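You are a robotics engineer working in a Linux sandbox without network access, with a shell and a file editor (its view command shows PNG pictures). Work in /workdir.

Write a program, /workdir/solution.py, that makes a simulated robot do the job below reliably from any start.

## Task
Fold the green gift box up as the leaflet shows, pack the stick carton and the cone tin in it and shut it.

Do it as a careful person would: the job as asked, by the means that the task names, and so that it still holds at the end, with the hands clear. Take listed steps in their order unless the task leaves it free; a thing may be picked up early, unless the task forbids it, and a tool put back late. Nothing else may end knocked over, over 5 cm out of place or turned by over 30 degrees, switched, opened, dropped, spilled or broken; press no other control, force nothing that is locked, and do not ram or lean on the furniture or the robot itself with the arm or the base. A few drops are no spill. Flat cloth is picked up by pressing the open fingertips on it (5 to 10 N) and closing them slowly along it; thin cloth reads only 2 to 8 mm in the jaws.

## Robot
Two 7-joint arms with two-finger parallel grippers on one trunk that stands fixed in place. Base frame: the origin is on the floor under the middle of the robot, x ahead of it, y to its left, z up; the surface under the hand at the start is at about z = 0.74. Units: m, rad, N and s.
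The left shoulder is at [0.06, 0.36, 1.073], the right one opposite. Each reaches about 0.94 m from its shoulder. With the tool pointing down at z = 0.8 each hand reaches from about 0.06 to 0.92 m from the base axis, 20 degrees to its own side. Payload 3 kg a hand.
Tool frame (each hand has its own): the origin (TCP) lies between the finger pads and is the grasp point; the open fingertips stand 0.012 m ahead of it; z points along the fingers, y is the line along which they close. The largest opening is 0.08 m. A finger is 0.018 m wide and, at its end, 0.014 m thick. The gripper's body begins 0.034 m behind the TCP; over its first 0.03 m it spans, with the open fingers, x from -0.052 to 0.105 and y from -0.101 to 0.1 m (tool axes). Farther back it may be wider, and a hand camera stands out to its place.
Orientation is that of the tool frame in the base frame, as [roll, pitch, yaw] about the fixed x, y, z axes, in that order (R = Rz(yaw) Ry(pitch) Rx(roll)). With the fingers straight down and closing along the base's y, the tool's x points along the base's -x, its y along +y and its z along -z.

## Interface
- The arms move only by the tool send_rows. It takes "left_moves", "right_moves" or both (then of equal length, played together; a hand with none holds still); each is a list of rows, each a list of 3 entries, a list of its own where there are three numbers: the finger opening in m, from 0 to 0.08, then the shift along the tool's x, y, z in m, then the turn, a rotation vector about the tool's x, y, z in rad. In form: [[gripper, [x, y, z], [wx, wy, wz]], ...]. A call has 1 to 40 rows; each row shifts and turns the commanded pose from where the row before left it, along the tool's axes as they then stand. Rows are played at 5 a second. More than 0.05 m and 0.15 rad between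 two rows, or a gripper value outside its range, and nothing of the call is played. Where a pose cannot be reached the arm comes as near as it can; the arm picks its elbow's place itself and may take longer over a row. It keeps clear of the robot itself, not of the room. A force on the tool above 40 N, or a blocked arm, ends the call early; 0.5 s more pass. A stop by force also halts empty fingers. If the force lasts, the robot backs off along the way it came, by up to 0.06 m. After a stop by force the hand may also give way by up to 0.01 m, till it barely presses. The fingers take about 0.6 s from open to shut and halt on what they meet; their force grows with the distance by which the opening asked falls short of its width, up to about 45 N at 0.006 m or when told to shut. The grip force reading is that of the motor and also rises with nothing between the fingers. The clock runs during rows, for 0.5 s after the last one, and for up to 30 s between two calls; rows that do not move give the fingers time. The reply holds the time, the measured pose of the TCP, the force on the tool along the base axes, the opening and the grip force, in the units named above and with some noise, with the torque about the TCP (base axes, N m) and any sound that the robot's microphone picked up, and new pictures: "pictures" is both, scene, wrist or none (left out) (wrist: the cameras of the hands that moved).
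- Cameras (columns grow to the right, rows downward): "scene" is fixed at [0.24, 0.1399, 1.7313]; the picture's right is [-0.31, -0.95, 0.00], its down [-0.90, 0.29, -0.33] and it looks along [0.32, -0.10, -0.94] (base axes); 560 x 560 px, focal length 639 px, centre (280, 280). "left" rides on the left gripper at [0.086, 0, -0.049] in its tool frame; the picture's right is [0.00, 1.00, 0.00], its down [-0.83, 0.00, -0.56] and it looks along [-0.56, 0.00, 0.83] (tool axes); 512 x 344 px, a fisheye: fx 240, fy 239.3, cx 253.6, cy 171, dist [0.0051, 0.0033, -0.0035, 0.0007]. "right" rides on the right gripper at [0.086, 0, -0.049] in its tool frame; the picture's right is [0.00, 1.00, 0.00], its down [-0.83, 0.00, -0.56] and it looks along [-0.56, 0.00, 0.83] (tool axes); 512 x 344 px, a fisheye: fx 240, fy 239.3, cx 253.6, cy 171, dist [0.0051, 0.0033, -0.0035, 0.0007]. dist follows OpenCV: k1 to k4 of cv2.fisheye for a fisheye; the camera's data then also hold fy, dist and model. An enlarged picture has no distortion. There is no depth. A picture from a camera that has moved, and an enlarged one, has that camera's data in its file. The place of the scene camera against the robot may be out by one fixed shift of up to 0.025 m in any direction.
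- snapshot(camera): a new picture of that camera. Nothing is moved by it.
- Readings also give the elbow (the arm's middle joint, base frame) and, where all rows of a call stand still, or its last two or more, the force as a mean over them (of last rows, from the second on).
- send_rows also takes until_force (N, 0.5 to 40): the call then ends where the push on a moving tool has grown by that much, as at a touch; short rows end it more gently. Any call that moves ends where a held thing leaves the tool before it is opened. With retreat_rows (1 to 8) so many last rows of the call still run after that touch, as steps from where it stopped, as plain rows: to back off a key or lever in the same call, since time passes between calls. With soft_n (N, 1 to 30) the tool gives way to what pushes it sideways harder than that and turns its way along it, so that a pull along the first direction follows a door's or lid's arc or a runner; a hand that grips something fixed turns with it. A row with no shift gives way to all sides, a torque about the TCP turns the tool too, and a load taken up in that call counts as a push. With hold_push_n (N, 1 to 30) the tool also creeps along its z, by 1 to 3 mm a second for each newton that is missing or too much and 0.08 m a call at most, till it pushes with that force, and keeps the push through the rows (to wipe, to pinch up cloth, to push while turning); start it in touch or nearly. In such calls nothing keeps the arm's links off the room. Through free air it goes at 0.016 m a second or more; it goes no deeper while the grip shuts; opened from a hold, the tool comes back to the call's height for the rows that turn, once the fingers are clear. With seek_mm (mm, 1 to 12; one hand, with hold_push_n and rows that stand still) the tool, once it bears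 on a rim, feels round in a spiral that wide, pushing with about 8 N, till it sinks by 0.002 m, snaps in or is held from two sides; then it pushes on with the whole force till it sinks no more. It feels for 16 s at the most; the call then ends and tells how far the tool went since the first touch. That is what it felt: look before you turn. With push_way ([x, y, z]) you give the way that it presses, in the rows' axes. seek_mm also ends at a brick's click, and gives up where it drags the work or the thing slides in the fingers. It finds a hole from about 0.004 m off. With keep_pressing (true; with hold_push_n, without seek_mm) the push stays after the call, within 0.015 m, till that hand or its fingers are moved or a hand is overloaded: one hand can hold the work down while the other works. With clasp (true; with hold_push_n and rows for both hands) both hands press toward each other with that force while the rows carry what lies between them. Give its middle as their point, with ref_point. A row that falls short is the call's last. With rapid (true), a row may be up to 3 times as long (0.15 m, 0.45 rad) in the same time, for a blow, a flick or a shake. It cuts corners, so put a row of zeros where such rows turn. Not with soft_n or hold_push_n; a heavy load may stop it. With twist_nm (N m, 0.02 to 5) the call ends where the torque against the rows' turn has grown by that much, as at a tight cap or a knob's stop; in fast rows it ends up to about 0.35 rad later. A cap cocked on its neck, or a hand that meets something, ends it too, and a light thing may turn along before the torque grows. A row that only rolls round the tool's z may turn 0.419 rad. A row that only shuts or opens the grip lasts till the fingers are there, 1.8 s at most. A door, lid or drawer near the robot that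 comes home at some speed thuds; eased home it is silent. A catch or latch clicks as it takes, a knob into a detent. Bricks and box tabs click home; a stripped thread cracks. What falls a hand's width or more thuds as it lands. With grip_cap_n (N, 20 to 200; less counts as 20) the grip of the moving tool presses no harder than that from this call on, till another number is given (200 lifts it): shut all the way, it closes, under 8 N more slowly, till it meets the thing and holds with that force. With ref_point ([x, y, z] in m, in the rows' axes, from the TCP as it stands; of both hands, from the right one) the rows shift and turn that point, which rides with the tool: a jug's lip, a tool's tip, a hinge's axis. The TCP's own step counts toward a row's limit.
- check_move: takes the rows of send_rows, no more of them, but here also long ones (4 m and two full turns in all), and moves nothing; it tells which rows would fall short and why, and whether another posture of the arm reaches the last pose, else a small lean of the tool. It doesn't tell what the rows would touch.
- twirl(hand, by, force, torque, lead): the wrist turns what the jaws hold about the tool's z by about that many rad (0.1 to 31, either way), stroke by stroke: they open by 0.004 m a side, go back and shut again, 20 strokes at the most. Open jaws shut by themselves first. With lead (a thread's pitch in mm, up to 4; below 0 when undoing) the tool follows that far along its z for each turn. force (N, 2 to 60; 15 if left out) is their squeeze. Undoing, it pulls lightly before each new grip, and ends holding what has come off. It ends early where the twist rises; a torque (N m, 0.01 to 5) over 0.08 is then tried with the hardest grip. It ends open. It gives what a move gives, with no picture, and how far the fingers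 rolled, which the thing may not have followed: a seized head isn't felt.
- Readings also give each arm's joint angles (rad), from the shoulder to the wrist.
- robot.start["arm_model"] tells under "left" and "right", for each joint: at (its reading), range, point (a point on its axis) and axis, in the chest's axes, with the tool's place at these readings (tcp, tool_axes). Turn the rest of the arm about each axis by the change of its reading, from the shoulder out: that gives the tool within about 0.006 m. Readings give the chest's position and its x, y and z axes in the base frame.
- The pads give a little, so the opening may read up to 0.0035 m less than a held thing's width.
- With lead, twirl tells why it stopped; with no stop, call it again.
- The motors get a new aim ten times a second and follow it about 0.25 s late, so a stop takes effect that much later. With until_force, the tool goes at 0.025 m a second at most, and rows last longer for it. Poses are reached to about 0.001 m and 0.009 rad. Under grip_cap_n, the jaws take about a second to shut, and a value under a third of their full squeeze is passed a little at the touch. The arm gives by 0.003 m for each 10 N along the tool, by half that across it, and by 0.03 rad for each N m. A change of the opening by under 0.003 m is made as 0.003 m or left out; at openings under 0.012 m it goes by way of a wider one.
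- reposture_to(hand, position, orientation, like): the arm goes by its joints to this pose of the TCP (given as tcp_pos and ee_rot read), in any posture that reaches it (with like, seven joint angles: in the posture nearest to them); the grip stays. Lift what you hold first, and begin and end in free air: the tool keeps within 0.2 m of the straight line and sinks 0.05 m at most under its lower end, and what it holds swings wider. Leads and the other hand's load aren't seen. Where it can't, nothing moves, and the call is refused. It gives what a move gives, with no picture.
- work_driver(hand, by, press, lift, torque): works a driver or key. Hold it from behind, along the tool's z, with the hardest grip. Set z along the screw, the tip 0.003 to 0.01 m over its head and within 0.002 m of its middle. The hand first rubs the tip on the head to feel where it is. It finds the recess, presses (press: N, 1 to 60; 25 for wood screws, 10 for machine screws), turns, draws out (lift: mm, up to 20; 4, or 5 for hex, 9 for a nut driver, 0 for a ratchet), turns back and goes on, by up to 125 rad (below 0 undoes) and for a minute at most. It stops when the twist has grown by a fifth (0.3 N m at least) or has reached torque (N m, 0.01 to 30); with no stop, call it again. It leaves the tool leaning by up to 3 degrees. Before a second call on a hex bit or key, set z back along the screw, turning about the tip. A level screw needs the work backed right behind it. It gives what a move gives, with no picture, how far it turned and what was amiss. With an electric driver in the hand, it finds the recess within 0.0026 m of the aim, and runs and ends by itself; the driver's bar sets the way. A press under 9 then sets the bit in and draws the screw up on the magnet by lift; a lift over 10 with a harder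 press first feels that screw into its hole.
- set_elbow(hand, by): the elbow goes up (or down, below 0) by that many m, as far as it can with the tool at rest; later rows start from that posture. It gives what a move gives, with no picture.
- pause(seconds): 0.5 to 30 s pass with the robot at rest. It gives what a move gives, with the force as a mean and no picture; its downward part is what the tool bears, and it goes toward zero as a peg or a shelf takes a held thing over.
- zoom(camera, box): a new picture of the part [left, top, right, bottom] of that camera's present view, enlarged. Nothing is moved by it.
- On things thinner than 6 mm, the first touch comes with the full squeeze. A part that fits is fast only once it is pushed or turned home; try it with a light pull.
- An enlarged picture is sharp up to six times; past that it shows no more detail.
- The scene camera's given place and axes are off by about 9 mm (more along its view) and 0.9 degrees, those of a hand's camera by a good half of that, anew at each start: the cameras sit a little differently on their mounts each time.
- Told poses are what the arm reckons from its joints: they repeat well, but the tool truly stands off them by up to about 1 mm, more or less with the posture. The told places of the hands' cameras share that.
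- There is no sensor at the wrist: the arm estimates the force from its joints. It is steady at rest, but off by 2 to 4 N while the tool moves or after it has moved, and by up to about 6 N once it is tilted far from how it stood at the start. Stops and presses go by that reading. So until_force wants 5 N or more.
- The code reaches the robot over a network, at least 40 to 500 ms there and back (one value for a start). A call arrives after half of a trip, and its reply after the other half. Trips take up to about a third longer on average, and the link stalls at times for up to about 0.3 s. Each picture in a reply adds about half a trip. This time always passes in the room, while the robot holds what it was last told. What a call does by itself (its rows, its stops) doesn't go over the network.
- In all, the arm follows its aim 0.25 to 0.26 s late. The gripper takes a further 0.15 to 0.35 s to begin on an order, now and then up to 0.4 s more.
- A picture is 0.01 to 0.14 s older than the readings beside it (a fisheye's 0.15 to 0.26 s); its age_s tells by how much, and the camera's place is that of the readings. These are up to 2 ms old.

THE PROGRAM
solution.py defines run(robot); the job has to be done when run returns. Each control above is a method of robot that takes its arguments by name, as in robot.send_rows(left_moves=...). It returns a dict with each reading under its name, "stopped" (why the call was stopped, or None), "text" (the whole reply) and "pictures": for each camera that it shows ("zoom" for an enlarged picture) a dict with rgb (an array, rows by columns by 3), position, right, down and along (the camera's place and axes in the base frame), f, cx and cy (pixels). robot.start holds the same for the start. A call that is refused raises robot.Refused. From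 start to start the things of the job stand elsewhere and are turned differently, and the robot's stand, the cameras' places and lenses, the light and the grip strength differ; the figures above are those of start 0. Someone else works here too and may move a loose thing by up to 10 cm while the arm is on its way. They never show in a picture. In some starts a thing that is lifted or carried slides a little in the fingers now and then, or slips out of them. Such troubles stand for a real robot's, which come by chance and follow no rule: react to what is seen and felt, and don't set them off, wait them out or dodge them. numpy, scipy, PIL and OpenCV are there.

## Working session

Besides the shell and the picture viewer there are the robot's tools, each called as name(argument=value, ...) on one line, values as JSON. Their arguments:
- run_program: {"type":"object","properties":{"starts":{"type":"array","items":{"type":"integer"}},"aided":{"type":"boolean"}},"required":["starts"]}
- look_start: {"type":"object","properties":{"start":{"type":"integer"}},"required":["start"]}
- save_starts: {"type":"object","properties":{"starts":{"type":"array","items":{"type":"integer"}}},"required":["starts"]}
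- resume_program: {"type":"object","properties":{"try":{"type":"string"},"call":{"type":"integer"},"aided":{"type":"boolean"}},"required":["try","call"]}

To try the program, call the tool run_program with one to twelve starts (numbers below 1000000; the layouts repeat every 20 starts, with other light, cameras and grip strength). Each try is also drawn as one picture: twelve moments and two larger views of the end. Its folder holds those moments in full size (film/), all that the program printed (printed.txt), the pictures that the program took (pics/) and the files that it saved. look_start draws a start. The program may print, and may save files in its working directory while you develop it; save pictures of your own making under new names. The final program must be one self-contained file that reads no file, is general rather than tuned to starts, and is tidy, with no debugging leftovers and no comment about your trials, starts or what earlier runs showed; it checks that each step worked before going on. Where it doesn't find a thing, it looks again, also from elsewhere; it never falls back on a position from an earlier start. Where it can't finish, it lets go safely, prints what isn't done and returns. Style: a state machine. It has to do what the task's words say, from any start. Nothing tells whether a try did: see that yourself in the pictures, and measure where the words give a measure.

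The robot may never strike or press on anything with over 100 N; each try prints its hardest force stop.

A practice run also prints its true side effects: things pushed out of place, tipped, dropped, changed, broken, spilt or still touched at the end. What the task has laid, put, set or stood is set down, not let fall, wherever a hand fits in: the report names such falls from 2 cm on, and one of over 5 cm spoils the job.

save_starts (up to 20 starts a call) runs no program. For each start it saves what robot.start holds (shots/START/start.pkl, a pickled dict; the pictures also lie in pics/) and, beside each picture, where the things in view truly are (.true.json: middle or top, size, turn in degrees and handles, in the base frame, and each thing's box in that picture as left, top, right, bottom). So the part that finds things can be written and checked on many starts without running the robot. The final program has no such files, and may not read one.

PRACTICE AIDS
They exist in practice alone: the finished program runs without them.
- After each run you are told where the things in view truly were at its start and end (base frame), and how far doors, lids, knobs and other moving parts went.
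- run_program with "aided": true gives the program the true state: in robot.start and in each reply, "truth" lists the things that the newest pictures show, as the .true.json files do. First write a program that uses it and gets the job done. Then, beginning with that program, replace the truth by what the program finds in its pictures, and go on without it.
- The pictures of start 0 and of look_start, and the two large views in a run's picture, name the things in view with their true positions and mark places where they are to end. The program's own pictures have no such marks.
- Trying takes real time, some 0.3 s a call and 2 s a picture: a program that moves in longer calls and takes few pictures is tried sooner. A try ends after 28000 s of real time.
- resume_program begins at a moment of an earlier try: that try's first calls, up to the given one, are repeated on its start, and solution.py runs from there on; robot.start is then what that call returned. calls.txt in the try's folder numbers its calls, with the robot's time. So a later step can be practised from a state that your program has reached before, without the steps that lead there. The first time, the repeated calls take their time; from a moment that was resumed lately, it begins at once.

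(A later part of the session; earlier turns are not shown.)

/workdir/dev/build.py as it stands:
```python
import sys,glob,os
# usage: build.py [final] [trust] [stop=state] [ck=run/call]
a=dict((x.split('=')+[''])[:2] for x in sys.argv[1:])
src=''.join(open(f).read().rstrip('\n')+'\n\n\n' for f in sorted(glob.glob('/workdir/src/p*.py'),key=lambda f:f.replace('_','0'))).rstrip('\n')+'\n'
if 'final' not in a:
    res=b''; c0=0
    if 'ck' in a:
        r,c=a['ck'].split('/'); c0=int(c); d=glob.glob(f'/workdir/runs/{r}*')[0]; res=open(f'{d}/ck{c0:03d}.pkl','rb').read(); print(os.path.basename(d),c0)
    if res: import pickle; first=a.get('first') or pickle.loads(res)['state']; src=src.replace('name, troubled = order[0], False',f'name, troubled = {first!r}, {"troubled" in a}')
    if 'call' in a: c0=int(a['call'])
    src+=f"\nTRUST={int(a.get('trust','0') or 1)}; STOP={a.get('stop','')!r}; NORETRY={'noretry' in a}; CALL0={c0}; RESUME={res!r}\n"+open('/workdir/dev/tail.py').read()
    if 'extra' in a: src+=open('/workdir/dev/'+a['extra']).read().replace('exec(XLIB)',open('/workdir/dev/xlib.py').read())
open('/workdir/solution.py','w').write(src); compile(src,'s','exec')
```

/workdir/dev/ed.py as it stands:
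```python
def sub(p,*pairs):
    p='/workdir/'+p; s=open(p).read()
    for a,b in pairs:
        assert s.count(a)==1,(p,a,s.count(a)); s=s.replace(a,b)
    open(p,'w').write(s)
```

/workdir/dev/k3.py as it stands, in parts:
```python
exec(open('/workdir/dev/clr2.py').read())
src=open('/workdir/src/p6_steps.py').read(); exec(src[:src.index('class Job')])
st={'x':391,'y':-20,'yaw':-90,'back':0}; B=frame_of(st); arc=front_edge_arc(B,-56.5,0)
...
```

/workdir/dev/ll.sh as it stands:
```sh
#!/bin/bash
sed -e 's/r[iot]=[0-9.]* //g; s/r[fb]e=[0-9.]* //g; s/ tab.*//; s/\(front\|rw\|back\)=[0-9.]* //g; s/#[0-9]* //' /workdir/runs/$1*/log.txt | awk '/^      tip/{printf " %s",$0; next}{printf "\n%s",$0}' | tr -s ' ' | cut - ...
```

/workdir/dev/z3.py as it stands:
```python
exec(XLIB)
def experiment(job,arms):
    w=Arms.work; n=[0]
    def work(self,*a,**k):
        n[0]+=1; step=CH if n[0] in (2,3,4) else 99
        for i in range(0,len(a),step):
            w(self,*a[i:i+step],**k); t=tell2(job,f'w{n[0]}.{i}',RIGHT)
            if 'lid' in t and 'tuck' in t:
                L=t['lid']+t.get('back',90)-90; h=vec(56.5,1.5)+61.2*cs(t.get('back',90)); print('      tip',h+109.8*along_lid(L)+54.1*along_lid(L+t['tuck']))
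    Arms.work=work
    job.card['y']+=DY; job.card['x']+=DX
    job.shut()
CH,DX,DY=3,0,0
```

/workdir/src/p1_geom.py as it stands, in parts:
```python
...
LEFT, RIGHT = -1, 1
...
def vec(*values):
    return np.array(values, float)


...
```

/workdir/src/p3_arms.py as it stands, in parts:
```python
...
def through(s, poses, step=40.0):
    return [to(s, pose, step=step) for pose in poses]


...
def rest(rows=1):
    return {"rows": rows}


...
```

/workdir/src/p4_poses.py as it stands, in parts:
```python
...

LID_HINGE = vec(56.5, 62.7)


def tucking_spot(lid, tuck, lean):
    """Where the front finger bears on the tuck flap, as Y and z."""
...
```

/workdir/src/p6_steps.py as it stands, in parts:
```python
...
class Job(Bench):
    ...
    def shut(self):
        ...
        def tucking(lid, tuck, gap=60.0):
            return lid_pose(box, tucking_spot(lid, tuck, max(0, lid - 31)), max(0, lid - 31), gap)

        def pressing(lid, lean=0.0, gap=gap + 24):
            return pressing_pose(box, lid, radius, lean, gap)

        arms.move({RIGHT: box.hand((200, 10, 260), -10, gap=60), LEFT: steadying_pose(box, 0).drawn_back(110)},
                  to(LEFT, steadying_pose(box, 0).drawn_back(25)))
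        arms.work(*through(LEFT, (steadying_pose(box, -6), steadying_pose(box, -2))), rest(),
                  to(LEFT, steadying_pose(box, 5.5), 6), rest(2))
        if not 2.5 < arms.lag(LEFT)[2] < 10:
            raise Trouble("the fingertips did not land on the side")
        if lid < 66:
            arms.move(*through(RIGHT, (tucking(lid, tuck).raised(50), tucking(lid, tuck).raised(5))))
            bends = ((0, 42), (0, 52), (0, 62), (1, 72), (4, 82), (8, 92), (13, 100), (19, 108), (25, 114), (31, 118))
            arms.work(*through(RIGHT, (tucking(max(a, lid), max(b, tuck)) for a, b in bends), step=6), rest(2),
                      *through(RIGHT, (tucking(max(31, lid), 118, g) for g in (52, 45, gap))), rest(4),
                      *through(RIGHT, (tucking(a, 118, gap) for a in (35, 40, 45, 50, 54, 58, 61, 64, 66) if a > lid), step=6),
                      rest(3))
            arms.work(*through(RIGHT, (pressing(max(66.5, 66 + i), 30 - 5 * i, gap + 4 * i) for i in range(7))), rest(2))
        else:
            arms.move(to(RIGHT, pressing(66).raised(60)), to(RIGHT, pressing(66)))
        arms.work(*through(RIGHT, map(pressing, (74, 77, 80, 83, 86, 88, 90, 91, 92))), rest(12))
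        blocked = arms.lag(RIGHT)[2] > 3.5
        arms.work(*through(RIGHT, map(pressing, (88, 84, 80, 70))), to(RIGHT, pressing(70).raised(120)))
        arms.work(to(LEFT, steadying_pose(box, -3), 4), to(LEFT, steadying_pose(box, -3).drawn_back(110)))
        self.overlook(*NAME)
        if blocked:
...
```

```bash
cd /workdir; dev/ll.sh 101
```

```text
[w1.0] l: e[-1.5 0.4 4.9] F[-1. -0. 15.] w63.7 r: e[ 0.1 0.1 -0.1] F[ 1. -0. -1.] w59.7 | tuck=43.0 box [-0.4 0.1 1. ] yaw 0.2 tilt 0.0 tip [ 19.5 211.9]
[w2.0] l: e[-1.8 0.6 4.5] F[-3. -1. 12.] w63.7 r: e[-0.3 -0.5 0.8] F[1. 1. 2.] w59.7 | tuck=58.6 lid=2.6 box [-0.4 0.1 1. ] yaw 0.2 tilt 0.0 tip [ 5.5 198.8]
[w2.3] l: e[-1.7 0.7 4.5] F[-2. -0. 12.] w63.7 r: e[-0.7 0. 2.3] F[ 2. -2. 4.] w59.7 | tuck=86.2 lid=8.8 box [-0.4 0.1 1. ] yaw 0.2 tilt 0.0 tip [-13.6 166.7]
[w2.6] l: e[-1.7 0.8 4.5] F[-2. -0. 12.] w63.7 r: e[-0.9 0.4 1.8] F[ 2. -2. 2.] w59.7 | tuck=112.7 lid=19.3 box [-0.4 0.1 1. ] yaw 0.2 tilt 0.0 tip [-22.9 128.4]
[w2.9] l: e[-1.1 1. 3.9] F[-1. 2. 10.] w63.7 r: e[1.5 2.1 0.2] F[4. 4. 1.] w53.5 | tuck=93.6 lid=12.8 box [ 1.5 -3. 2. ] yaw -1.8 tilt 0.0 tip [-23.2 152.7]
[w2.12] l: e[-2.4 -1.4 1.8] F[-5. -4. 6.] w64.5 r: e[3.9 6.2 1.8] F[ 8. 10. 1.] w41.8 | tuck=95.3 lid=3.6 box [ 2.8 -23. 2. ] yaw -4.8 tilt 0.0 tip [ -3.8 163.9]
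[w2.15] l: e[-1.9 -1.3 2.1] F[-5. -2. 5.] w64.5 r: e[2.2 4.9 7.9] F[ 9. 5. 14.] w41.3 | tuck=98.3 lid=16.3 box [ 2.8 -25. 1. ] yaw -4.8 tilt 0.0 tip [-26.8 143.7]
[w2.18] l: e[-2. -1.1 2.2] F[-6. -1. 5.] w64.5 r: e[ 0.8 2.7 11.4] F[13. -2. 25.] w40.8 | tuck=100.9 lid=30.5 box [ 2.8 -25. 1. ] yaw -4.8 tilt 0.0 tip [-42.5 119.3]
[w2.21] l: e[-2. -1. 2.3] F[-5. -0. 4.] w64.3 r: e[ 0. 0.4 13.6] F[14. -7. 32.] w41.3 | tuck=100.1 lid=41.1 box [ 2.8 -25. 2. ] yaw -4.8 tilt 0.0 tip [-50.3 102.5]
[w2.24] l: e[-2.1 -1. 2.3] F[-5. -0. 5.] w64.3 r: e[-0.1 0.5 13.1] F[13. -7. 30.] w41.6 | tuck=99.5 lid=42.0 box [ 2.8 -24. 2. ] yaw -3.8 tilt 0.0 tip [-50.6 102. ]
[w3.0] l: e[-1.2 0.8 2.4] F[-1. 2. 4.] w63.7 r: e[-0.6 3.1 11.2] F[ 7. 1. 19.] w55.9 | tuck=82.6 lid=42.3 box [ 3. -19. 1.] yaw -2.8 tilt 0.0 tip [-64.3 110.2]
[w3.3] l: e[-1. 0.5 2.5] F[-1. 2. 5.] w63.7 r: e[-0.4 6.6 13.1] F[ 8. 6. 25.] w67.2 | tuck=72.6 lid=39.5 box [ 2.9 -22. 1. ] yaw -2.8 tilt 0.0 tip [-66.3 124.3]
[w3.6] l: e[-1.3 0. 2.4] F[-2. 1. 5.] w64.0 r: e[-0.6 10. 16.4] F[ 7. 14. 27.] w67.5 | tuck=71.9 lid=36.2 box [ 2.8 -23. 1. ] yaw -2.8 tilt 0.0 tip [-62.8 131.8]
 NOTE 651s send_rows stopped in row 3 (right hand): the force on the tool passed its limit at 43 N (the readings are from after the stop); the commanded pose is now the measured one
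 NOTE 654s send_rows stopped in row 14 (right hand): the force on the tool passed its limit at 44 N (the readings are from after the stop); the commanded pose is now the measured one
 NOTE 658s send_rows stopped in row 14 (right hand): the force on the tool passed its limit at 43 N (the readings are from after the stop); the commanded pose is now the measured one
 "solution.py", line 1755, in shut
 arms.work(*through(RIGHT, map(pressing, (74, 77, 80, 83, 86, 88, 90, 91, 92))), rest(12))
 ~~~~~~~~~^^^^^^^^^^^^^^^^^^^^^^^^^^^^^^^^^^^^^^^^^^^^^^^^^^^^^^^^^^^^^^^^^^^^^^^^^^^^^^^^
 File "solution.py", line 1936, in work
 w(self,*a[i:i+step],**k); t=tell2(job,f'w{n[0]}.{i}',RIGHT)
 ~^^^^^^^^^^^^^^^^^^^^^^^
 File "solution.py", line 754, in work
 self.move(*ways, resumes=2, **options)
 ~~~~~~~~~^^^^^^^^^^^^^^^^^^^^^^^^^^^^^
 File "solution.py", line 1863, in _move
 try: _mv(self,*w,**k)
 ~~~^^^^^^^^^^^^^
 File "solution.py", line 748, in move
 raise Trouble("a hand met something")
<run_path>.Trouble: a hand met something
```

```bash
cd /workdir && cat > tmp/e.py <<'EOF'
exec(open('dev/ed.py').read())
src=open('src/p6_steps.py').read()
a=src.index("            bends = ((0, 42)"); b=src.index("            arms.work(*through(RIGHT, (pressing(max(66.5")
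sub('src/p6_steps.py',(src[a:b],'''            bends = [(max(a, lid), max(b, tuck)) for a, b in LID_WAY]
            arms.work(*through(RIGHT, (tucking(*bend) for bend in bends[:8]), step=6), rest(2),
                      *through(RIGHT, (tucking(*bends[7], g) for g in (52, 45, gap))), rest(4))
            arms.work(*through(RIGHT, (tucking(*bend, gap) for bend in bends[8:]), step=6), rest(3))
'''))
sub('src/p4_poses.py',('LID_HINGE = vec(56.5, 62.7)\n','''LID_HINGE = vec(56.5, 62.7)
LID_WAY = ((0, 42), (0, 52), (1, 62), (3, 72), (6, 82), (9, 92), (12, 100), (15, 106), (19, 110), (25, 114),
           *((lid, 118) for lid in (31, 35, 40, 45, 50, 54, 58, 61, 64, 66)))
'''))
EOF
python3 tmp/e.py; sed -i 's/n\[0\] in (2,3,4)/n[0] in (2,3,4,5)/; s/^CH,DX,DY=.*/CH,DX,DY=4,0,0/' dev/z3.py; python3 dev/build.py ck=099_start17/266 extra=z3.py
```

```text
099_start17 266
```

resume_program(try="099_start17", call=266, aided=true)

```text
start 17: the program ran to its end; ended at 663 s after 70 calls; force stops 0; side effects: stick carton was let fall 3 cm into its place; picture: runs/102_start17/film.png
truly, at the start (base frame, m): green gift box middle [0.418, 0.087, 0.741], turned -81.0 degrees; stick carton middle [0.469, 0.408, 0.749], turned 10.0 degrees; green gift box inside top [0.422, 0.087, 0.743], turned -81.0 degrees; cone tin middle [0.505, -0.207, 0.749], turned -129.0 degrees; green gift box right inner wall middle [0.45, -0.117, 0.741], turned to 0.0 degrees (shut 90.0, open 0.0); green gift box right back ear middle [0.523, -0.028, 0.741], turned to 0.0 degrees (shut 90.0, open 0.0); green gift box right wall top middle [0.445, -0.084, 0.741], turned to 0.0 degrees (shut 90.0, open 0.0); green gift box left lid wing middle [0.571, 0.232, 0.741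], turned to 0.0 degrees (shut 90.0, open 0.0); green gift box left back ear middle [0.483, 0.228, 0.741], turned to 0.0 degrees (shut 90.0, open 0.0); green gift box right lid wing middle [0.608, -0.005, 0.741], turned to 0.0 degrees (shut 90.0, open 0.0); green gift box right outer wall middle [0.44, -0.051, 0.741], turned to 0.0 degrees (shut 90.0, open 0.0); green gift box left inner wall middle [0.386, 0.29, 0.741], turned to 0.0 degrees (shut 90.0, open 0.0); green gift box left wall top middle [0.392, 0.258, 0.741], turned to 0.0 degrees (shut 90.0, open 0.0); green gift box left outer wall middle [0.397, 0.224, 0.741], turned to -0.0 degrees (shut 90.0, open 0.0); green gift box right front ear middle [0.354, -0.055, 0.741], turned to -0.0 degrees (shut 90.0, open 0.0); green gift box lid middle [0.589, 0.113, 0.741], turned to -0.0 degrees (shut 90.0, open 0.0)
truly, at the end (base frame, m): green gift box right wall top middle [0.472, -0.047, 0.803], turned to 89.0 degrees (shut 90.0, open 0.0); green gift box left wall top middle [0.466, 0.163, 0.803], turned to 89.1 degrees (shut 90.0, open 0.0); green gift box right outer wall middle [0.472, -0.05, 0.772], turned to 89.5 degrees (shut 90.0, open 0.0); green gift box left outer wall middle [0.466, 0.167, 0.772], turned to 89.5 degrees (shut 90.0, open 0.0); green gift box right inner wall middle [0.472, -0.043, 0.773], turned to 90.4 degrees (shut 90.0, open 0.0); green gift box left inner wall middle [0.466, 0.16, 0.773], turned to 90.3 degrees (shut 90.0, open 0.0); green gift box lid middle [0.469, 0.058, 0.8], turned to 91.0 degrees (shut 90.0, open 0.0); green gift box tuck flap middle [0.415, 0.057, 0.771], turned to 88.5 degrees (shut 90.0, open 0.0); green gift box front wall middle [0.412, 0.057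, 0.772], turned to 89.3 degrees (shut 90.0, open 0.0); green gift box back wall middle [0.525, 0.06, 0.772], turned to 91.1 degrees (shut 90.0, open 0.0); leaflet middle [0.808, 0.111, 0.873], turned -88.0 degrees
truly, parts that move: green gift box right inner wall turns from 90 (shut) to 0 (open) degrees: 0 at the start, 0 to 90.4 on the way, 90.4 at the end; green gift box right back ear turns from 90 (shut) to 0 (open) degrees: 0 at the start, 0 to 0 on the way, 0 at the end; green gift box right wall top turns from 90 (shut) to 0 (open) degrees: 0 at the start, 0 to 89 on the way, 89 at the end; green gift box left lid wing turns from 90 (shut) to 0 (open) degrees: 0 at the start, 0 to 95.2 on the way, 95.2 at the end; green gift box left back ear turns from 90 (shut) to 0 (open) degrees: 0 at the start, 0 to 0 on the way, 0 at the end; green gift box right lid wing turns from 90 (shut) to 0 (open) degrees: 0 at the start, 0 to 95.3 on the way, 95.2 at the end; green gift box right outer wall turns from 90 (shut) to 0 (open) degrees: 0 at the start, 0 to 89.6 on the way, 89.5 at the end; green gift box left inner wall turns from 90 (shut) to 0 (open) degrees: 0 at the start, 0 to 90.3 on the way, 90.3 at the end
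```

```bash
cd /workdir; dev/ll.sh 102
```

```text
[w1.0] l: e[-1.6 0.4 5. ] F[-0. 1. 12.] w63.7 r: e[-0.1 0.1 -0.6] F[ 1. 0. -1.] w59.7 | tuck=43.0 box [-0.4 0.1 1. ] yaw 0.2 tilt 0.0 tip [ 19.5 211.9]
[w2.0] l: e[-1.8 0.5 4.7] F[-1. 1. 12.] w63.7 r: e[-0.3 0.1 1.2] F[ 2. -1. 2.] w59.7 | tuck=68.3 lid=4.2 box [-0.4 0.1 1. ] yaw 0.2 tilt 0.0 tip [ -2.2 188.8]
[w2.4] l: e[-1.8 0.5 4.7] F[-1. 1. 11.] w63.7 r: e[-0.1 0.4 3.3] F[ 3. -1. 5.] w59.7 | tuck=102.1 lid=12.9 box [-0.4 0.1 1. ] yaw 0.2 tilt 0.0 tip [-19.8 145.4]
[w2.8] l: e[-1.8 0.6 4.6] F[-1. 1. 11.] w63.7 r: e[-0.2 0.5 2.1] F[ 2. -2. 1.] w36.7 | tuck=103.9 lid=12.6 box [-0.4 0.1 1. ] yaw 0.2 tilt 0.0 tip [-19.1 144. ]
[w2.12] l: e[-1.8 0.6 4.6] F[-1. 1. 11.] w63.7 r: e[-0.2 0.2 1.9] F[ 2. -1. 2.] w36.7 | tuck=103.9 lid=12.6 box [-0.4 0.1 1. ] yaw 0.2 tilt 0.0 tip [-15.9 145.7]
[w3.0] l: e[-1.9 0.7 4.5] F[-1. 2. 11.] w63.7 r: e[-0.8 0.2 2.7] F[ 3. -0. 6.] w37.5 | tuck=115.6 lid=31.0 box [-0.4 0.1 1. ] yaw 0.2 tilt 0.0 tip [-32.3 109.7]
 NOTE 634s send_rows stopped in row 4 (right hand): the held thing left the tool; the commanded pose is now the measured one
[w3.4] l: e[-1.4 0.6 4.6] F[-3. -2. 16.] w63.7 r: e[-0.6 -0.5 0.4] F[ 5. -1. 4.] w37.3 | tuck=117.7 lid=51.6 box [-0.4 0.1 1. ] yaw 0.2 tilt 0.0 tip [-41.3 75.5]
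[w3.8] l: e[-1.4 0.7 4.5] F[-3. -1. 16.] w63.7 r: e[-0.2 -0.7 0. ] F[ 4. -2. 2.] w37.3 | tuck=118.2 lid=63.9 box [-0.4 0.1 1. ] yaw 0.2 tilt 0.0 tip [-41.3 54.9]
[w3.12] l: e[-1.3 0.8 4.5] F[-3. -1. 16.] w63.7 r: e[-0.1 -0.6 0. ] F[ 4. -2. 3.] w37.3 | tuck=118.2 lid=63.9 box [-0.4 0.1 1. ] yaw 0.2 tilt 0.0 tip [-41.3 54.9]
[w4.0] l: e[-1.3 0.9 4.4] F[-3. -1. 15.] w63.7 r: e[-0.3 1.3 -0. ] F[3. 1. 1.] w49.1 | tuck=104.1 lid=67.0 box [0.6 0.1 1. ] yaw 0.2 tilt 0.0 tip [-54.1 49.7]
[w4.4] l: e[-1.1 0.9 4.1] F[-2. -0. 14.] w63.7 r: e[-0.2 -0.1 -0.5] F[1. 2. 1.] w60.8 | tuck=103.1 lid=70.4 box [0.6 0.1 1. ] yaw -0.8 tilt 0.0 tip [-54. 43.3]
[w5.0] l: e[-1.1 1. 4.1] F[-2. -1. 15.] w63.7 r: e[-0.1 -0.2 -0.3] F[2. 2. 1.] w60.5 | tuck=96.8 lid=82.0 back=91.3 tip [-53.8 21.4]
[w5.4] l: e[-1.1 1. 4.1] F[-2. -0. 14.] w63.7 r: e[-0.1 0.4 -0.4] F[2. 1. 2.] w60.5 | tuck=89.4 lid=90.2 back=91.1 tip [-53.8 6.1]
[w5.8] l: e[-1. 0.8 4.1] F[-2. -0. 14.] w63.7 r: e[-0.1 0.2 -0. ] F[2. 1. 2.] w60.5 | tuck=88.5 lid=91.1 back=91.1 tip [-53.7 4.4]
[w6.0] l: e[-0.9 0.8 4.1] F[-2. -0. 14.] w63.7 r: e[ 0.3 0.5 -1.4] F[ 2. 2. -1.] w60.5 | lid=91.1 tuck=88.5 rw=95.2 tip [-53.7 4.4]
[w7.0] l: e[ 1.3 0.6 -1.3] F[ 1. 1. -2.] w63.7 r: e[ 0.8 0.6 -1.2] F[ 2. 1. -0.] w60.5 | lid=91.0 tuck=88.5 back=91.1 tip [-53.8 4.6]
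 look 663s ag 0.97 at [468.3 57.3 -88.3] cpu 1.6 lid=91/91
```

```bash
cd /workdir && sed -i 's/^CH,DX,DY=.*/CH,DX,DY=99,5,2/' dev/z3.py; python3 dev/build.py ck=099_start17/266 extra=z3.py
```

```text
099_start17 266
```

resume_program(try="099_start17", call=266, aided=true)

```text
start 17: the program ran to its end; ended at 649 s after 33 calls; force stops 0; side effects: stick carton was let fall 3 cm into its place; picture: runs/103_start17/film.png
truly, at the start (base frame, m): green gift box middle [0.418, 0.087, 0.741], turned -81.0 degrees; stick carton middle [0.469, 0.408, 0.749], turned 10.0 degrees; green gift box inside top [0.422, 0.087, 0.743], turned -81.0 degrees; cone tin middle [0.505, -0.207, 0.749], turned -129.0 degrees; green gift box right inner wall middle [0.45, -0.117, 0.741], turned to 0.0 degrees (shut 90.0, open 0.0); green gift box right back ear middle [0.523, -0.028, 0.741], turned to 0.0 degrees (shut 90.0, open 0.0); green gift box right wall top middle [0.445, -0.084, 0.741], turned to 0.0 degrees (shut 90.0, open 0.0); green gift box left lid wing middle [0.571, 0.232, 0.741], turned to 0.0 degrees (shut 90.0, open 0.0); green gift box left back ear middle [0.483, 0.228, 0.741], turned to 0.0 degrees (shut 90.0, open 0.0); green gift box right lid wing middle [0.608, -0.005, 0.741], turned to 0.0 degrees (shut 90.0, open 0.0); green gift box right outer wall middle [0.44, -0.051, 0.741], turned to 0.0 degrees (shut 90.0, open 0.0); green gift box left inner wall middle [0.386, 0.29, 0.741], turned to 0.0 degrees (shut 90.0, open 0.0); green gift box left wall top middle [0.392, 0.258, 0.741], turned to 0.0 degrees (shut 90.0, open 0.0); green gift box left outer wall middle [0.397, 0.224, 0.741], turned to -0.0 degrees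 (shut 90.0, open 0.0); green gift box right front ear middle [0.354, -0.055, 0.741], turned to -0.0 degrees (shut 90.0, open 0.0); green gift box lid middle [0.589, 0.113, 0.741], turned to -0.0 degrees (shut 90.0, open 0.0)
truly, at the end (base frame, m): green gift box right wall top middle [0.467, -0.048, 0.803], turned to 89.0 degrees (shut 90.0, open 0.0); green gift box left wall top middle [0.465, 0.162, 0.803], turned to 89.1 degrees (shut 90.0, open 0.0); green gift box right outer wall middle [0.468, -0.052, 0.772], turned to 89.5 degrees (shut 90.0, open 0.0); green gift box right lid wing middle [0.467, -0.038, 0.779], turned to 95.2 degrees (shut 90.0, open 0.0); green gift box right inner wall middle [0.467, -0.044, 0.773], turned to 90.4 degrees (shut 90.0, open 0.0); green gift box left outer wall middle [0.465, 0.166, 0.772], turned to 89.5 degrees (shut 90.0, open 0.0); green gift box left lid wing middle [0.465, 0.152, 0.779], turned to 95.2 degrees (shut 90.0, open 0.0); green gift box left inner wall middle [0.465, 0.158, 0.773], turned to 90.3 degrees (shut 90.0, open 0.0); green gift box lid middle [0.467, 0.057, 0.802], turned to 89.6 degrees (shut 90.0, open 0.0); green gift box back wall middle [0.522, 0.058, 0.772], turned to 91.2 degrees (shut 90.0, open 0.0); green gift box tuck flap middle [0.412, 0.056, 0.774], turned to 90.0 degrees (shut 90.0, open 0.0); green gift box front wall middle [0.409, 0.056, 0.772], turned to 89.2 degrees (shut 90.0, open 0.0); leaflet middle [0.808, 0.111, 0.873], turned -88.0 degrees
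truly, parts that move: green gift box right inner wall turns from 90 (shut) to 0 (open) degrees: 0 at the start, 0 to 90.4 on the way, 90.4 at the end; green gift box right back ear turns from 90 (shut) to 0 (open) degrees: 0 at the start, 0 to 0 on the way, 0 at the end; green gift box right wall top turns from 90 (shut) to 0 (open) degrees: 0 at the start, 0 to 89 on the way, 89 at the end; green gift box left lid wing turns from 90 (shut) to 0 (open) degrees: 0 at the start, 0 to 95.2 on the way, 95.2 at the end; green gift box left back ear turns from 90 (shut) to 0 (open) degrees: 0 at the start, 0 to 0 on the way, 0 at the end; green gift box right lid wing turns from 90 (shut) to 0 (open) degrees: 0 at the start, 0 to 95.3 on the way, 95.2 at the end; green gift box right outer wall turns from 90 (shut) to 0 (open) degrees: 0 at the start, 0 to 89.5 on the way, 89.5 at the end; green gift box left inner wall turns from 90 (shut) to 0 (open) degrees: 0 at the start, 0 to 90.3 on the way, 90.3 at the end
```

```bash
cd /workdir && dev/ll.sh 103; sed -i 's/^CH,DX,DY=.*/CH,DX,DY=99,-5,-2/' dev/z3.py; python3 dev/build.py ck=099_start17/266 extra=z3.py
```

```text
[w1.0] l: e[-0.7 0.4 4. ] F[-1. -1. 11.] w63.7 r: e[-0.1 0.4 -0.3] F[ 0. 0. -2.] w59.7 | tuck=43.0 box [ 1.4 -5. 1. ] yaw 0.2 tilt 0.0 tip [ 19.5 211.9]
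[w2.0] l: e[-0.8 0.6 3.8] F[-2. -0. 10.] w63.7 r: e[-0.2 -0.2 2.1] F[3. 0. 5.] w37.0 | tuck=107.9 lid=11.4 box [ 1.4 -5. 1. ] yaw 0.2 tilt 0.0 tip [-15.3 142.4]
[w3.0] l: e[-0.8 0.7 3.7] F[-2. 0. 10.] w63.7 r: e[-0.5 -0.3 1.3] F[ 4. -4. 3.] w36.5 | tuck=125.9 lid=61.4 box [ 1.4 -5. 1. ] yaw 0.2 tilt 0.0 tip [-34.3 59.7]
[w4.0] l: e[-0.1 0.8 2.3] F[-1. 1. 5.] w64.0 r: e[0.3 0.9 0.6] F[4. 0. 0.] w60.8 | tuck=103.8 lid=67.3 box [ 3.3 -8. 1. ] yaw -0.8 tilt 0.0 tip [-54.3 49.1]
[w5.0] l: e[-0.3 0.9 2.2] F[-1. 1. 4.] w64.0 r: e[-0.7 0.9 1.5] F[ 3. -0. 3.] w60.5 | tuck=90.0 lid=89.6 rw=95.2 tip [-53.8 7.1]
[w6.0] l: e[-0.4 1. 2. ] F[-1. 1. 3.] w63.7 r: e[0.8 0.6 0. ] F[ 2. -1. -1.] w60.5 | lid=89.6 tuck=90.0 rw=95.2 tip [-53.8 7.1]
[w7.0] l: e[ 0.5 -0.2 0.1] F[ 2. 2. -1.] w63.7 r: e[ 0.3 0.8 -0.3] F[ 3. -1. -2.] w60.5 | lid=89.6 tuck=90.0 back=91.2 tip [-53.8 7.1]
 look 648s ag 0.97 at [466. 56.2 -89.3] cpu 1.9 lid=90/86
099_start17 266
```

resume_program(try="099_start17", call=266, aided=true)

```text
start 17: the program ran to its end; ended at 649 s after 33 calls; force stops 0; side effects: stick carton was let fall 3 cm into its place; picture: runs/104_start17/film.png
truly, at the start (base frame, m): green gift box middle [0.418, 0.087, 0.741], turned -81.0 degrees; stick carton middle [0.469, 0.408, 0.749], turned 10.0 degrees; green gift box inside top [0.422, 0.087, 0.743], turned -81.0 degrees; cone tin middle [0.505, -0.207, 0.749], turned -129.0 degrees; green gift box right inner wall middle [0.45, -0.117, 0.741], turned to 0.0 degrees (shut 90.0, open 0.0); green gift box right back ear middle [0.523, -0.028, 0.741], turned to 0.0 degrees (shut 90.0, open 0.0); green gift box right wall top middle [0.445, -0.084, 0.741], turned to 0.0 degrees (shut 90.0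, open 0.0); green gift box left lid wing middle [0.571, 0.232, 0.741], turned to 0.0 degrees (shut 90.0, open 0.0); green gift box left back ear middle [0.483, 0.228, 0.741], turned to 0.0 degrees (shut 90.0, open 0.0); green gift box right lid wing middle [0.608, -0.005, 0.741], turned to 0.0 degrees (shut 90.0, open 0.0); green gift box right outer wall middle [0.44, -0.051, 0.741], turned to 0.0 degrees (shut 90.0, open 0.0); green gift box left inner wall middle [0.386, 0.29, 0.741], turned to 0.0 degrees (shut 90.0, open 0.0); green gift box left wall top middle [0.392, 0.258, 0.741], turned to 0.0 degrees (shut 90.0, open 0.0); green gift box left outer wall middle [0.397, 0.224, 0.741], turned to -0.0 degrees (shut 90.0, open 0.0); green gift box right front ear middle [0.354, -0.055, 0.741], turned to -0.0 degrees (shut 90.0, open 0.0); green gift box lid middle [0.589, 0.113, 0.741], turned to -0.0 degrees (shut 90.0, open 0.0)
truly, at the end (base frame, m): green gift box right wall top middle [0.472, -0.047, 0.803], turned to 88.9 degrees (shut 90.0, open 0.0); green gift box left wall top middle [0.466, 0.163, 0.803], turned to 89.1 degrees (shut 90.0, open 0.0); green gift box right outer wall middle [0.472, -0.05, 0.772], turned to 89.5 degrees (shut 90.0, open 0.0); green gift box left outer wall middle [0.466, 0.167, 0.772], turned to 89.5 degrees (shut 90.0, open 0.0); green gift box right lid wing middle [0.472, -0.037, 0.779], turned to 95.2 degrees (shut 90.0, open 0.0); green gift box left lid wing middle [0.466, 0.153, 0.779], turned to 95.2 degrees (shut 90.0, open 0.0); green gift box right inner wall middle [0.472, -0.043, 0.773], turned to 90.4 degrees (shut 90.0, open 0.0); green gift box left inner wall middle [0.466, 0.159, 0.773], turned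 to 90.2 degrees (shut 90.0, open 0.0); green gift box lid middle [0.469, 0.058, 0.801], turned to 89.9 degrees (shut 90.0, open 0.0); green gift box tuck flap middle [0.415, 0.056, 0.773], turned to 89.7 degrees (shut 90.0, open 0.0); green gift box front wall middle [0.412, 0.056, 0.772], turned to 89.2 degrees (shut 90.0, open 0.0); green gift box back wall middle [0.525, 0.06, 0.772], turned to 91.2 degrees (shut 90.0, open 0.0); leaflet middle [0.808, 0.111, 0.873], turned -88.0 degrees
truly, parts that move: green gift box right inner wall turns from 90 (shut) to 0 (open) degrees: 0 at the start, 0 to 90.4 on the way, 90.4 at the end; green gift box right back ear turns from 90 (shut) to 0 (open) degrees: 0 at the start, 0 to 0 on the way, 0 at the end; green gift box right wall top turns from 90 (shut) to 0 (open) degrees: 0 at the start, 0 to 89 on the way, 88.9 at the end; green gift box left lid wing turns from 90 (shut) to 0 (open) degrees: 0 at the start, 0 to 95.2 on the way, 95.2 at the end; green gift box left back ear turns from 90 (shut) to 0 (open) degrees: 0 at the start, 0 to 0 on the way, 0 at the end; green gift box right lid wing turns from 90 (shut) to 0 (open) degrees: 0 at the start, 0 to 95.3 on the way, 95.2 at the end; green gift box right outer wall turns from 90 (shut) to 0 (open) degrees: 0 at the start, 0 to 89.5 on the way, 89.5 at the end; green gift box left inner wall turns from 90 (shut) to 0 (open) degrees: 0 at the start, 0 to 90.2 on the way, 90.2 at the end
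```

```bash
cd /workdir; dev/ll.sh 104
```

```text
[w1.0] l: e[-1.7 0.5 6.5] F[-2. -1. 16.] w63.7 r: e[ 0.1 0.1 -0.2] F[ 1. 0. -1.] w59.7 | tuck=43.0 box [-2.3 5.2 1. ] yaw 0.2 tilt 0.0 tip [ 19.5 211.9]
[w2.0] l: e[-1.8 0.9 5.8] F[-2. 0. 14.] w63.7 r: e[0.1 0.6 1.1] F[1. 2. 2.] w37.8 | tuck=101.5 lid=13.5 box [-2.3 5.2 1. ] yaw 0.2 tilt 0.0 tip [-21.4 144.9]
[w3.0] l: e[-1.8 1.1 5.6] F[-1. 1. 13.] w63.7 r: e[0.2 0.1 0.7] F[ 3. -4. 1.] w37.3 | tuck=110.8 lid=64.8 box [-1.3 5.1 1. ] yaw 0.2 tilt 0.0 tip [-48.1 53.3]
[w4.0] l: e[-1.8 1.1 5.3] F[-1. 1. 13.] w63.7 r: e[0.1 1. 0.3] F[3. 2. 2.] w61.3 | tuck=102.9 lid=70.7 box [-1.3 5.1 1. ] yaw 0.2 tilt 0.0 tip [-54.1 42.7]
[w5.0] l: e[-1.8 1.1 5.3] F[-1. 2. 12.] w63.7 r: e[-0.3 0.6 0.9] F[2. 1. 3.] w61.0 | tuck=89.7 lid=89.9 box [-1.3 5.1 1. ] yaw 0.2 tilt 0.0 tip [-53.8 6.5]
[w6.0] l: e[-1.7 1. 5.3] F[-1. 2. 12.] w63.7 r: e[0.6 0.7 0.1] F[ 2. -1. -1.] w61.0 | lid=89.9 tuck=89.7 rw=95.2 tip [-53.8 6.5]
[w7.0] l: e[-0.1 0.4 0.1] F[ 2. 3. -2.] w63.7 r: e[ 0.2 1. -0.3] F[ 2. -1. -3.] w61.0 | lid=89.9 tuck=89.7 rw=95.2 tip [-53.8 6.5]
 look 648s ag 0.98 at [468.5 57.2 -88.2] cpu 1.3 lid=90/92
```

```bash
cd /workdir && sed -i 's/(74, 77, 80, 83, 86, 88, 90, 91, 92)/(74, 77, 80, 83, 86, 88, 90, 91, 92.4)/' src/p6_steps.py && python3 dev/build.py trust && cat > dev/s2.sh <<'EOF'
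#!/bin/bash
# troubles only
for d in "$@"; do for f in /workdir/runs/$d*/log.txt; do echo "##### $f"; awk '/^== /{printf "%s %s%s|", $2,($3 ~ /^#/)?"":$3" ",($3 ~ /^#/)?$3:$4; next} /heard: click/{printf "C|"; next} /^  desk/{print substr($0,1,135); next} /^  look/{ if ($0 !~ /LOST/ && $5+0>=0.8) next } /^  packed/{printf "%s|",substr($0,9,32); next} /left the tool/{next} {print "\n" $0}' $f | sed -e 's/ (the readings are from after the stop); the commanded pose is now the measured one//' -e 's/cpu [0-9.]* //' -e 's/the force on the tool passed its limit//' -e 's/send_rows //' | cut -c1-${W:-420} | grep -v '^$'; done; done
EOF
chmod +x dev/s2.sh
```

```text
(no output)
```

run_program(starts=[6,9,11,16], aided=true)

```text
start 6: the program ran to its end; ended at 731 s after 328 calls; force stops 0; side effects: stick carton was let fall 3 cm into its place; picture: runs/105_start6/film.png
truly, at the start (base frame, m): green gift box middle [0.43, 0.113, 0.741], turned -69.0 degrees; stick carton middle [0.503, 0.465, 0.749], turned 117.0 degrees; green gift box inside top [0.434, 0.114, 0.743], turned -69.0 degrees; cone tin middle [0.462, -0.271, 0.749], turned -82.0 degrees; green gift box left lid wing middle [0.548, 0.287, 0.741], turned to 0.0 degrees (shut 90.0, open 0.0); green gift box right inner wall middle [0.506, -0.079, 0.741], turned to 0.0 degrees (shut 90.0, open 0.0); green gift box left back ear middle [0.463, 0.265, 0.741], turned to 0.0 degrees (shut 90.0, open 0.0); green gift box right wall top middle [0.494, -0.048, 0.741], turned to 0.0 degrees (shut 90.0, open 0.0); leaflet middle [0.83, 0.076, 0.873], turned -90.0 degrees; green gift box right back ear middle [0.558, 0.023, 0.741], turned to 0.0 degrees (shut 90.0, open 0.0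); green gift box left inner wall middle [0.355, 0.305, 0.741], turned to 0.0 degrees (shut 90.0, open 0.0); green gift box right lid wing middle [0.635, 0.065, 0.741], turned to 0.0 degrees (shut 90.0, open 0.0); green gift box tuck flap middle [0.667, 0.206, 0.741], turned to -0.0 degrees (shut 90.0, open 0.0); green gift box left wall top middle [0.367, 0.274, 0.741], turned to 0.0 degrees (shut 90.0, open 0.0); green gift box lid middle [0.591, 0.176, 0.741], turned to -0.0 degrees (shut 90.0, open 0.0); green gift box right outer wall middle [0.481, -0.016, 0.741], turned to -0.0 degrees (shut 90.0, open 0.0)
truly, at the end (base frame, m): green gift box right wall top middle [0.477, -0.049, 0.803], turned to 88.0 degrees (shut 90.0, open 0.0); green gift box left wall top middle [0.476, 0.161, 0.803], turned to 86.6 degrees (shut 90.0, open 0.0); green gift box right outer wall middle [0.477, -0.053, 0.772], turned to 89.5 degrees (shut 90.0, open 0.0); green gift box right inner wall middle [0.477, -0.046, 0.773], turned to 91.3 degrees (shut 90.0, open 0.0); green gift box left outer wall middle [0.476, 0.164, 0.772], turned to 89.6 degrees (shut 90.0, open 0.0); green gift box left inner wall middle [0.476, 0.157, 0.773], turned to 92.7 degrees (shut 90.0, open 0.0); green gift box lid middle [0.477, 0.056, 0.8], turned to 91.1 degrees (shut 90.0, open 0.0); green gift box front wall middle [0.42, 0.055, 0.772], turned to 89.1 degrees (shut 90.0, open 0.0)
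truly, parts that move: green gift box left lid wing turns from 90 (shut) to 0 (open) degrees: 0 at the start, 0 to 165.3 on the way, 95.9 at the end; green gift box right inner wall turns from 90 (shut) to 0 (open) degrees: 0 at the start, 0 to 110.9 on the way, 91.3 at the end; green gift box left back ear turns from 90 (shut) to 0 (open) degrees: 0 at the start, -19.6 to 90 on the way, 89.5 at the end; green gift box right wall top turns from 90 (shut) to 0 (open) degrees: 0 at the start, 0 to 99.1 on the way, 88 at the end; green gift box right back ear turns from 90 (shut) to 0 (open) degrees: 0 at the start, -19.6 to 90 on the way, 89.5 at the end; green gift box left inner wall turns from 90 (shut) to 0 (open) degrees: 0 at the start, 0 to 110.8 on the way, 92.7 at the end; green gift box right lid wing turns from 90 (shut) to 0 (open) degrees: 0 at the start, 0 to 164.2 on the way, 96 at the end; green gift box tuck flap turns from 90 (shut) to 0 (open) degrees: -0 at the start, -0.9 to 118.7 on the way, 88.4 at the end

start 9: the program ran to its end; ended at 760 s after 320 calls; force stops 1, the hardest at 40 N; side effects: stick carton was let fall 4 cm into its place; picture: runs/105_start9/film.png
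truly, at the start (base frame, m): green gift box middle [0.423, -0.116, 0.741], turned -109.0 degrees; stick carton middle [0.471, 0.23, 0.749], turned 50.0 degrees; green gift box inside top [0.427, -0.118, 0.743], turned -109.0 degrees; cone tin middle [0.399, -0.418, 0.749], turned 125.0 degrees; green gift box left wall top middle [0.479, 0.047, 0.741], turned to 0.0 degrees (shut 90.0, open 0.0); green gift box left outer wall middle [0.468, 0.015, 0.741], turned to -0.0 degrees (shut 90.0, open 0.0); green gift box left inner wall middle [0.49, 0.079, 0.741], turned to 0.0 degrees (shut 90.0, open 0.0); green gift box left back ear middle [0.546, -0.021, 0.741], turned to 0.0 degrees (shut 90.0, open 0.0); green gift box left front ear middle [0.384, 0.034, 0.741], turned to -0.0 degrees (shut 90.0, open 0.0); green gift box left lid wing middle [0.626, -0.059, 0.741], turned to 0.0 degrees (shut 90.0, open 0.0); green gift box right back ear middle [0.462, -0.267, 0.741], turned to 0.0 degrees (shut 90.0, open 0.0); green gift box right lid wing middle [0.548, -0.285, 0.741], turned to 0.0 degrees (shut 90.0, open 0.0); green gift box back wall middle [0.506, -0.144, 0.741], turned to -0.0 degrees (shut 90.0, open 0.0); green gift box front wall middle [0.341, -0.088, 0.741], turned to 0.0 degrees (shut 90.0, open 0.0); green gift box right wall top middle [0.367, -0.28, 0.741], turned to 0.0 degrees (shut 90.0, open 0.0); green gift box right inner wall middle [0.357, -0.311, 0.741], turned to 0.0 degrees (shut 90.0, open 0.0)
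truly, at the end (base frame, m): green gift box right wall top middle [0.48, -0.047, 0.803], turned to 89.3 degrees (shut 90.0, open 0.0); green gift box left wall top middle [0.476, 0.164, 0.803], turned to 86.9 degrees (shut 90.0, open 0.0); green gift box right outer wall middle [0.481, -0.05, 0.772], turned to 89.5 degrees (shut 90.0, open 0.0); green gift box right inner wall middle [0.48, -0.043, 0.773], turned to 90.0 degrees (shut 90.0, open 0.0); green gift box left outer wall middle [0.476, 0.167, 0.772], turned to 89.6 degrees (shut 90.0, open 0.0); green gift box right lid wing middle [0.481, -0.035, 0.778], turned to 97.8 degrees (shut 90.0, open 0.0); green gift box left inner wall middle [0.476, 0.16, 0.773], turned to 92.5 degrees (shut 90.0, open 0.0); green gift box lid middle [0.478, 0.059, 0.801], turned to 90.7 degrees (shut 90.0, open 0.0); green gift box tuck flap middle [0.424, 0.057, 0.772], turned to 88.9 degrees (shut 90.0, open 0.0); green gift box front wall middle [0.421, 0.057, 0.772], turned to 89.1 degrees (shut 90.0, open 0.0); green gift box back wall middle [0.534, 0.06, 0.772], turned to 91.2 degrees (shut 90.0, open 0.0); leaflet middle [0.824, -0.116, 0.873], turned -90.0 degrees; folded orange t-shirt middle [0.469, 0.672, 0.791], turned -90.0 degrees; folded orange t-shirt middle [0.476, 0.672, 0.771], turned -89.0 degrees; folded orange t-shirt middle [0.463, 0.678, 0.75], turned -91.0 degrees
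truly, parts that move: green gift box left wall top turns from 90 (shut) to 0 (open) degrees: 0 at the start, -0.6 to 99 on the way, 86.9 at the end; green gift box left outer wall turns from 90 (shut) to 0 (open) degrees: -0 at the start, -0 to 90.4 on the way, 89.6 at the end; green gift box left inner wall turns from 90 (shut) to 0 (open) degrees: 0 at the start, 0 to 109.9 on the way, 92.5 at the end; green gift box left back ear turns from 90 (shut) to 0 (open) degrees: 0 at the start, -19.2 to 90 on the way, 89.5 at the end; green gift box left front ear turns from 90 (shut) to 0 (open) degrees: -0 at the start, -52.7 to 90 on the way, 89.5 at the end; green gift box left lid wing turns from 90 (shut) to 0 (open) degrees: 0 at the start, 0 to 162.1 on the way, 95.1 at the end; green gift box right back ear turns from 90 (shut) to 0 (open) degrees: 0 at the start, -19.2 to 90 on the way, 89.5 at the end; green gift box right lid wing turns from 90 (shut) to 0 (open) degrees: 0 at the start, 0 to 166.1 on the way, 97.8 at the end

start 11: the program ran to its end; ended at 626 s after 277 calls; force stops 1, the hardest at 40 N; side effects: none; picture: runs/105_start11/film.png
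truly, at the start (base frame, m): green gift box middle [0.476, 0.071, 0.741], turned -64.0 degrees; stick carton middle [0.465, 0.429, 0.749], turned 138.0 degrees; green gift box inside top [0.48, 0.073, 0.743], turned -64.0 degrees; cone tin middle [0.542, -0.269, 0.749], turned -58.0 degrees; green gift box right inner wall middle [0.566, -0.115, 0.741], turned to 0.0 degrees (shut 90.0, open 0.0); green gift box right wall top middle [0.552, -0.085, 0.741], turned to 0.0 degrees (shut 90.0, open 0.0); green gift box right outer wall middle [0.537, -0.054, 0.741], turned to 0.0 degrees (shut 90.0, open 0.0); green gift box left lid wing middle [0.58, 0.254, 0.741], turned to 0.0 degrees (shut 90.0, open 0.0); green gift box right front ear middle [0.456, -0.083, 0.741], turned to -0.0 degrees (shut 90.0, open 0.0); green gift box left back ear middle [0.497, 0.225, 0.741], turned to 0.0 degrees (shut 90.0, open 0.0); green gift box right back ear middle [0.61, -0.009, 0.741], turned to 0.0 degrees (shut 90.0, open 0.0); green gift box left inner wall middle [0.387, 0.256, 0.741], turned to 0.0 degrees (shut 90.0, open 0.0); green gift box left wall top middle [0.401, 0.226, 0.741], turned to 0.0 degrees (shut 90.0, open 0.0); green gift box left outer wall middle [0.416, 0.196, 0.741], turned to -0.0 degrees (shut 90.0, open 0.0); green gift box lid middle [0.632, 0.146, 0.741], turned to -0.0 degrees (shut 90.0, open 0.0); green gift box back wall middle [0.555, 0.109, 0.741], turned to -0.0 degrees (shut 90.0, open 0.0)
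truly, at the end (base frame, m): green gift box right wall top middle [0.473, -0.05, 0.803], turned to 88.9 degrees (shut 90.0, open 0.0); green gift box left wall top middle [0.473, 0.161, 0.803], turned to 87.9 degrees (shut 90.0, open 0.0); green gift box right outer wall middle [0.473, -0.053, 0.772], turned to 89.5 degrees (shut 90.0, open 0.0); green gift box right inner wall middle [0.473, -0.046, 0.773], turned to 90.5 degrees (shut 90.0, open 0.0); green gift box left outer wall middle [0.473, 0.164, 0.772], turned to 89.6 degrees (shut 90.0, open 0.0); green gift box left inner wall middle [0.473, 0.157, 0.773], turned to 91.4 degrees (shut 90.0, open 0.0); green gift box lid middle [0.473, 0.056, 0.8], turned to 91.1 degrees (shut 90.0, open 0.0); green gift box front wall middle [0.416, 0.056, 0.772], turned to 89.1 degrees (shut 90.0, open 0.0)
truly, parts that move: green gift box right inner wall turns from 90 (shut) to 0 (open) degrees: 0 at the start, 0 to 108.5 on the way, 90.5 at the end; green gift box right wall top turns from 90 (shut) to 0 (open) degrees: 0 at the start, 0 to 99.1 on the way, 88.9 at the end; green gift box right outer wall turns from 90 (shut) to 0 (open) degrees: 0 at the start, 0 to 90.4 on the way, 89.5 at the end; green gift box left lid wing turns from 90 (shut) to 0 (open) degrees: 0 at the start, 0 to 164.8 on the way, 96.1 at the end; green gift box right front ear turns from 90 (shut) to 0 (open) degrees: -0 at the start, -62.8 to 90 on the way, 89.5 at the end; green gift box left back ear turns from 90 (shut) to 0 (open) degrees: 0 at the start, -21.1 to 90 on the way, 89.5 at the end; green gift box right back ear turns from 90 (shut) to 0 (open) degrees: 0 at the start, -21.1 to 90 on the way, 89.5 at the end; green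 gift box left inner wall turns from 90 (shut) to 0 (open) degrees: 0 at the start, 0 to 109.1 on the way, 91.4 at the end

start 16: the program ran to its end; ended at 651 s after 281 calls; force stops 4, the hardest at 40 N; side effects: stick carton was let fall 3 cm into its place; picture: runs/105_start16/film.png
truly, at the start (base frame, m): green gift box middle [0.51, -0.069, 0.741], turned 120.0 degrees; stick carton middle [0.38, 0.267, 0.749], turned 148.0 degrees; green gift box inside top [0.506, -0.071, 0.743], turned 120.0 degrees; cone tin middle [0.474, -0.43, 0.749], turned 76.0 degrees; green gift box left inner wall middle [0.613, -0.247, 0.741], turned to 0.0 degrees (shut 90.0, open 0.0); green gift box left wall top middle [0.597, -0.219, 0.741], turned to 0.0 degrees (shut 90.0, open 0.0); green gift box left back ear middle [0.501, -0.225, 0.741], turned to 0.0 degrees (shut 90.0, open 0.0); green gift box left outer wall middle [0.58, -0.189, 0.741], turned to -0.0 degrees (shut 90.0, open 0.0); green gift box left lid wing middle [0.42, -0.259, 0.741], turned to 0.0 degrees (shut 90.0, open 0.0); green gift box right front ear middle [0.519, 0.086, 0.741], turned to -0.0 degrees (shut 90.0, open 0.0); green gift box left front ear middle [0.649, -0.139, 0.741], turned to -0.0 degrees (shut 90.0, open 0.0); green gift box right wall top middle [0.423, 0.08, 0.741], turned to 0.0 degrees (shut 90.0, open 0.0); green gift box right outer wall middle [0.44, 0.051, 0.741], turned to -0.0 degrees (shut 90.0, open 0.0); green gift box right inner wall middle [0.406, 0.109, 0.741], turned to 0.0 degrees (shut 90.0, open 0.0); green gift box front wall middle [0.585, -0.026, 0.741], turned to 0.0 degrees (shut 90.0, open 0.0); leaflet middle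 [0.812, -0.119, 0.873], turned -89.0 degrees
truly, at the end (base frame, m): green gift box right wall top middle [0.479, -0.053, 0.803], turned to 88.6 degrees (shut 90.0, open 0.0); green gift box left wall top middle [0.47, 0.157, 0.803], turned to 86.7 degrees (shut 90.0, open 0.0); green gift box right outer wall middle [0.479, -0.056, 0.772], turned to 89.5 degrees (shut 90.0, open 0.0); green gift box right inner wall middle [0.479, -0.049, 0.773], turned to 90.7 degrees (shut 90.0, open 0.0); green gift box left outer wall middle [0.47, 0.16, 0.772], turned to 89.6 degrees (shut 90.0, open 0.0); green gift box left inner wall middle [0.47, 0.153, 0.773], turned to 92.6 degrees (shut 90.0, open 0.0); green gift box lid middle [0.475, 0.052, 0.8], turned to 90.9 degrees (shut 90.0, open 0.0); green gift box back wall middle [0.53, 0.055, 0.772], turned to 91.2 degrees (shut 90.0, open 0.0); green gift box front wall middle [0.418, 0.05, 0.772], turned to 89.1 degrees (shut 90.0, open 0.0); leaflet middle [0.814, -0.118, 0.873], turned -89.0 degrees; folded orange t-shirt middle [0.469, 0.722, 0.791], turned -90.0 degrees
truly, parts that move: green gift box left inner wall turns from 90 (shut) to 0 (open) degrees: 0 at the start, 0 to 110.4 on the way, 92.6 at the end; green gift box left wall top turns from 90 (shut) to 0 (open) degrees: 0 at the start, -0.5 to 98.8 on the way, 86.7 at the end; green gift box left back ear turns from 90 (shut) to 0 (open) degrees: 0 at the start, -17.2 to 90 on the way, 89.5 at the end; green gift box left outer wall turns from 90 (shut) to 0 (open) degrees: -0 at the start, -0 to 90.4 on the way, 89.6 at the end; green gift box left lid wing turns from 90 (shut) to 0 (open) degrees: 0 at the start, 0 to 162 on the way, 94.6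 at the end; green gift box right front ear turns from 90 (shut) to 0 (open) degrees: -0 at the start, -55.5 to 89.7 on the way, 89.5 at the end; green gift box left front ear turns from 90 (shut) to 0 (open) degrees: -0 at the start, -55.5 to 90 on the way, 89.5 at the end; green gift box right wall top turns from 90 (shut) to 0 (open) degrees: 0 at the start, 0 to 99.2 on the way, 88.6 at the end
```

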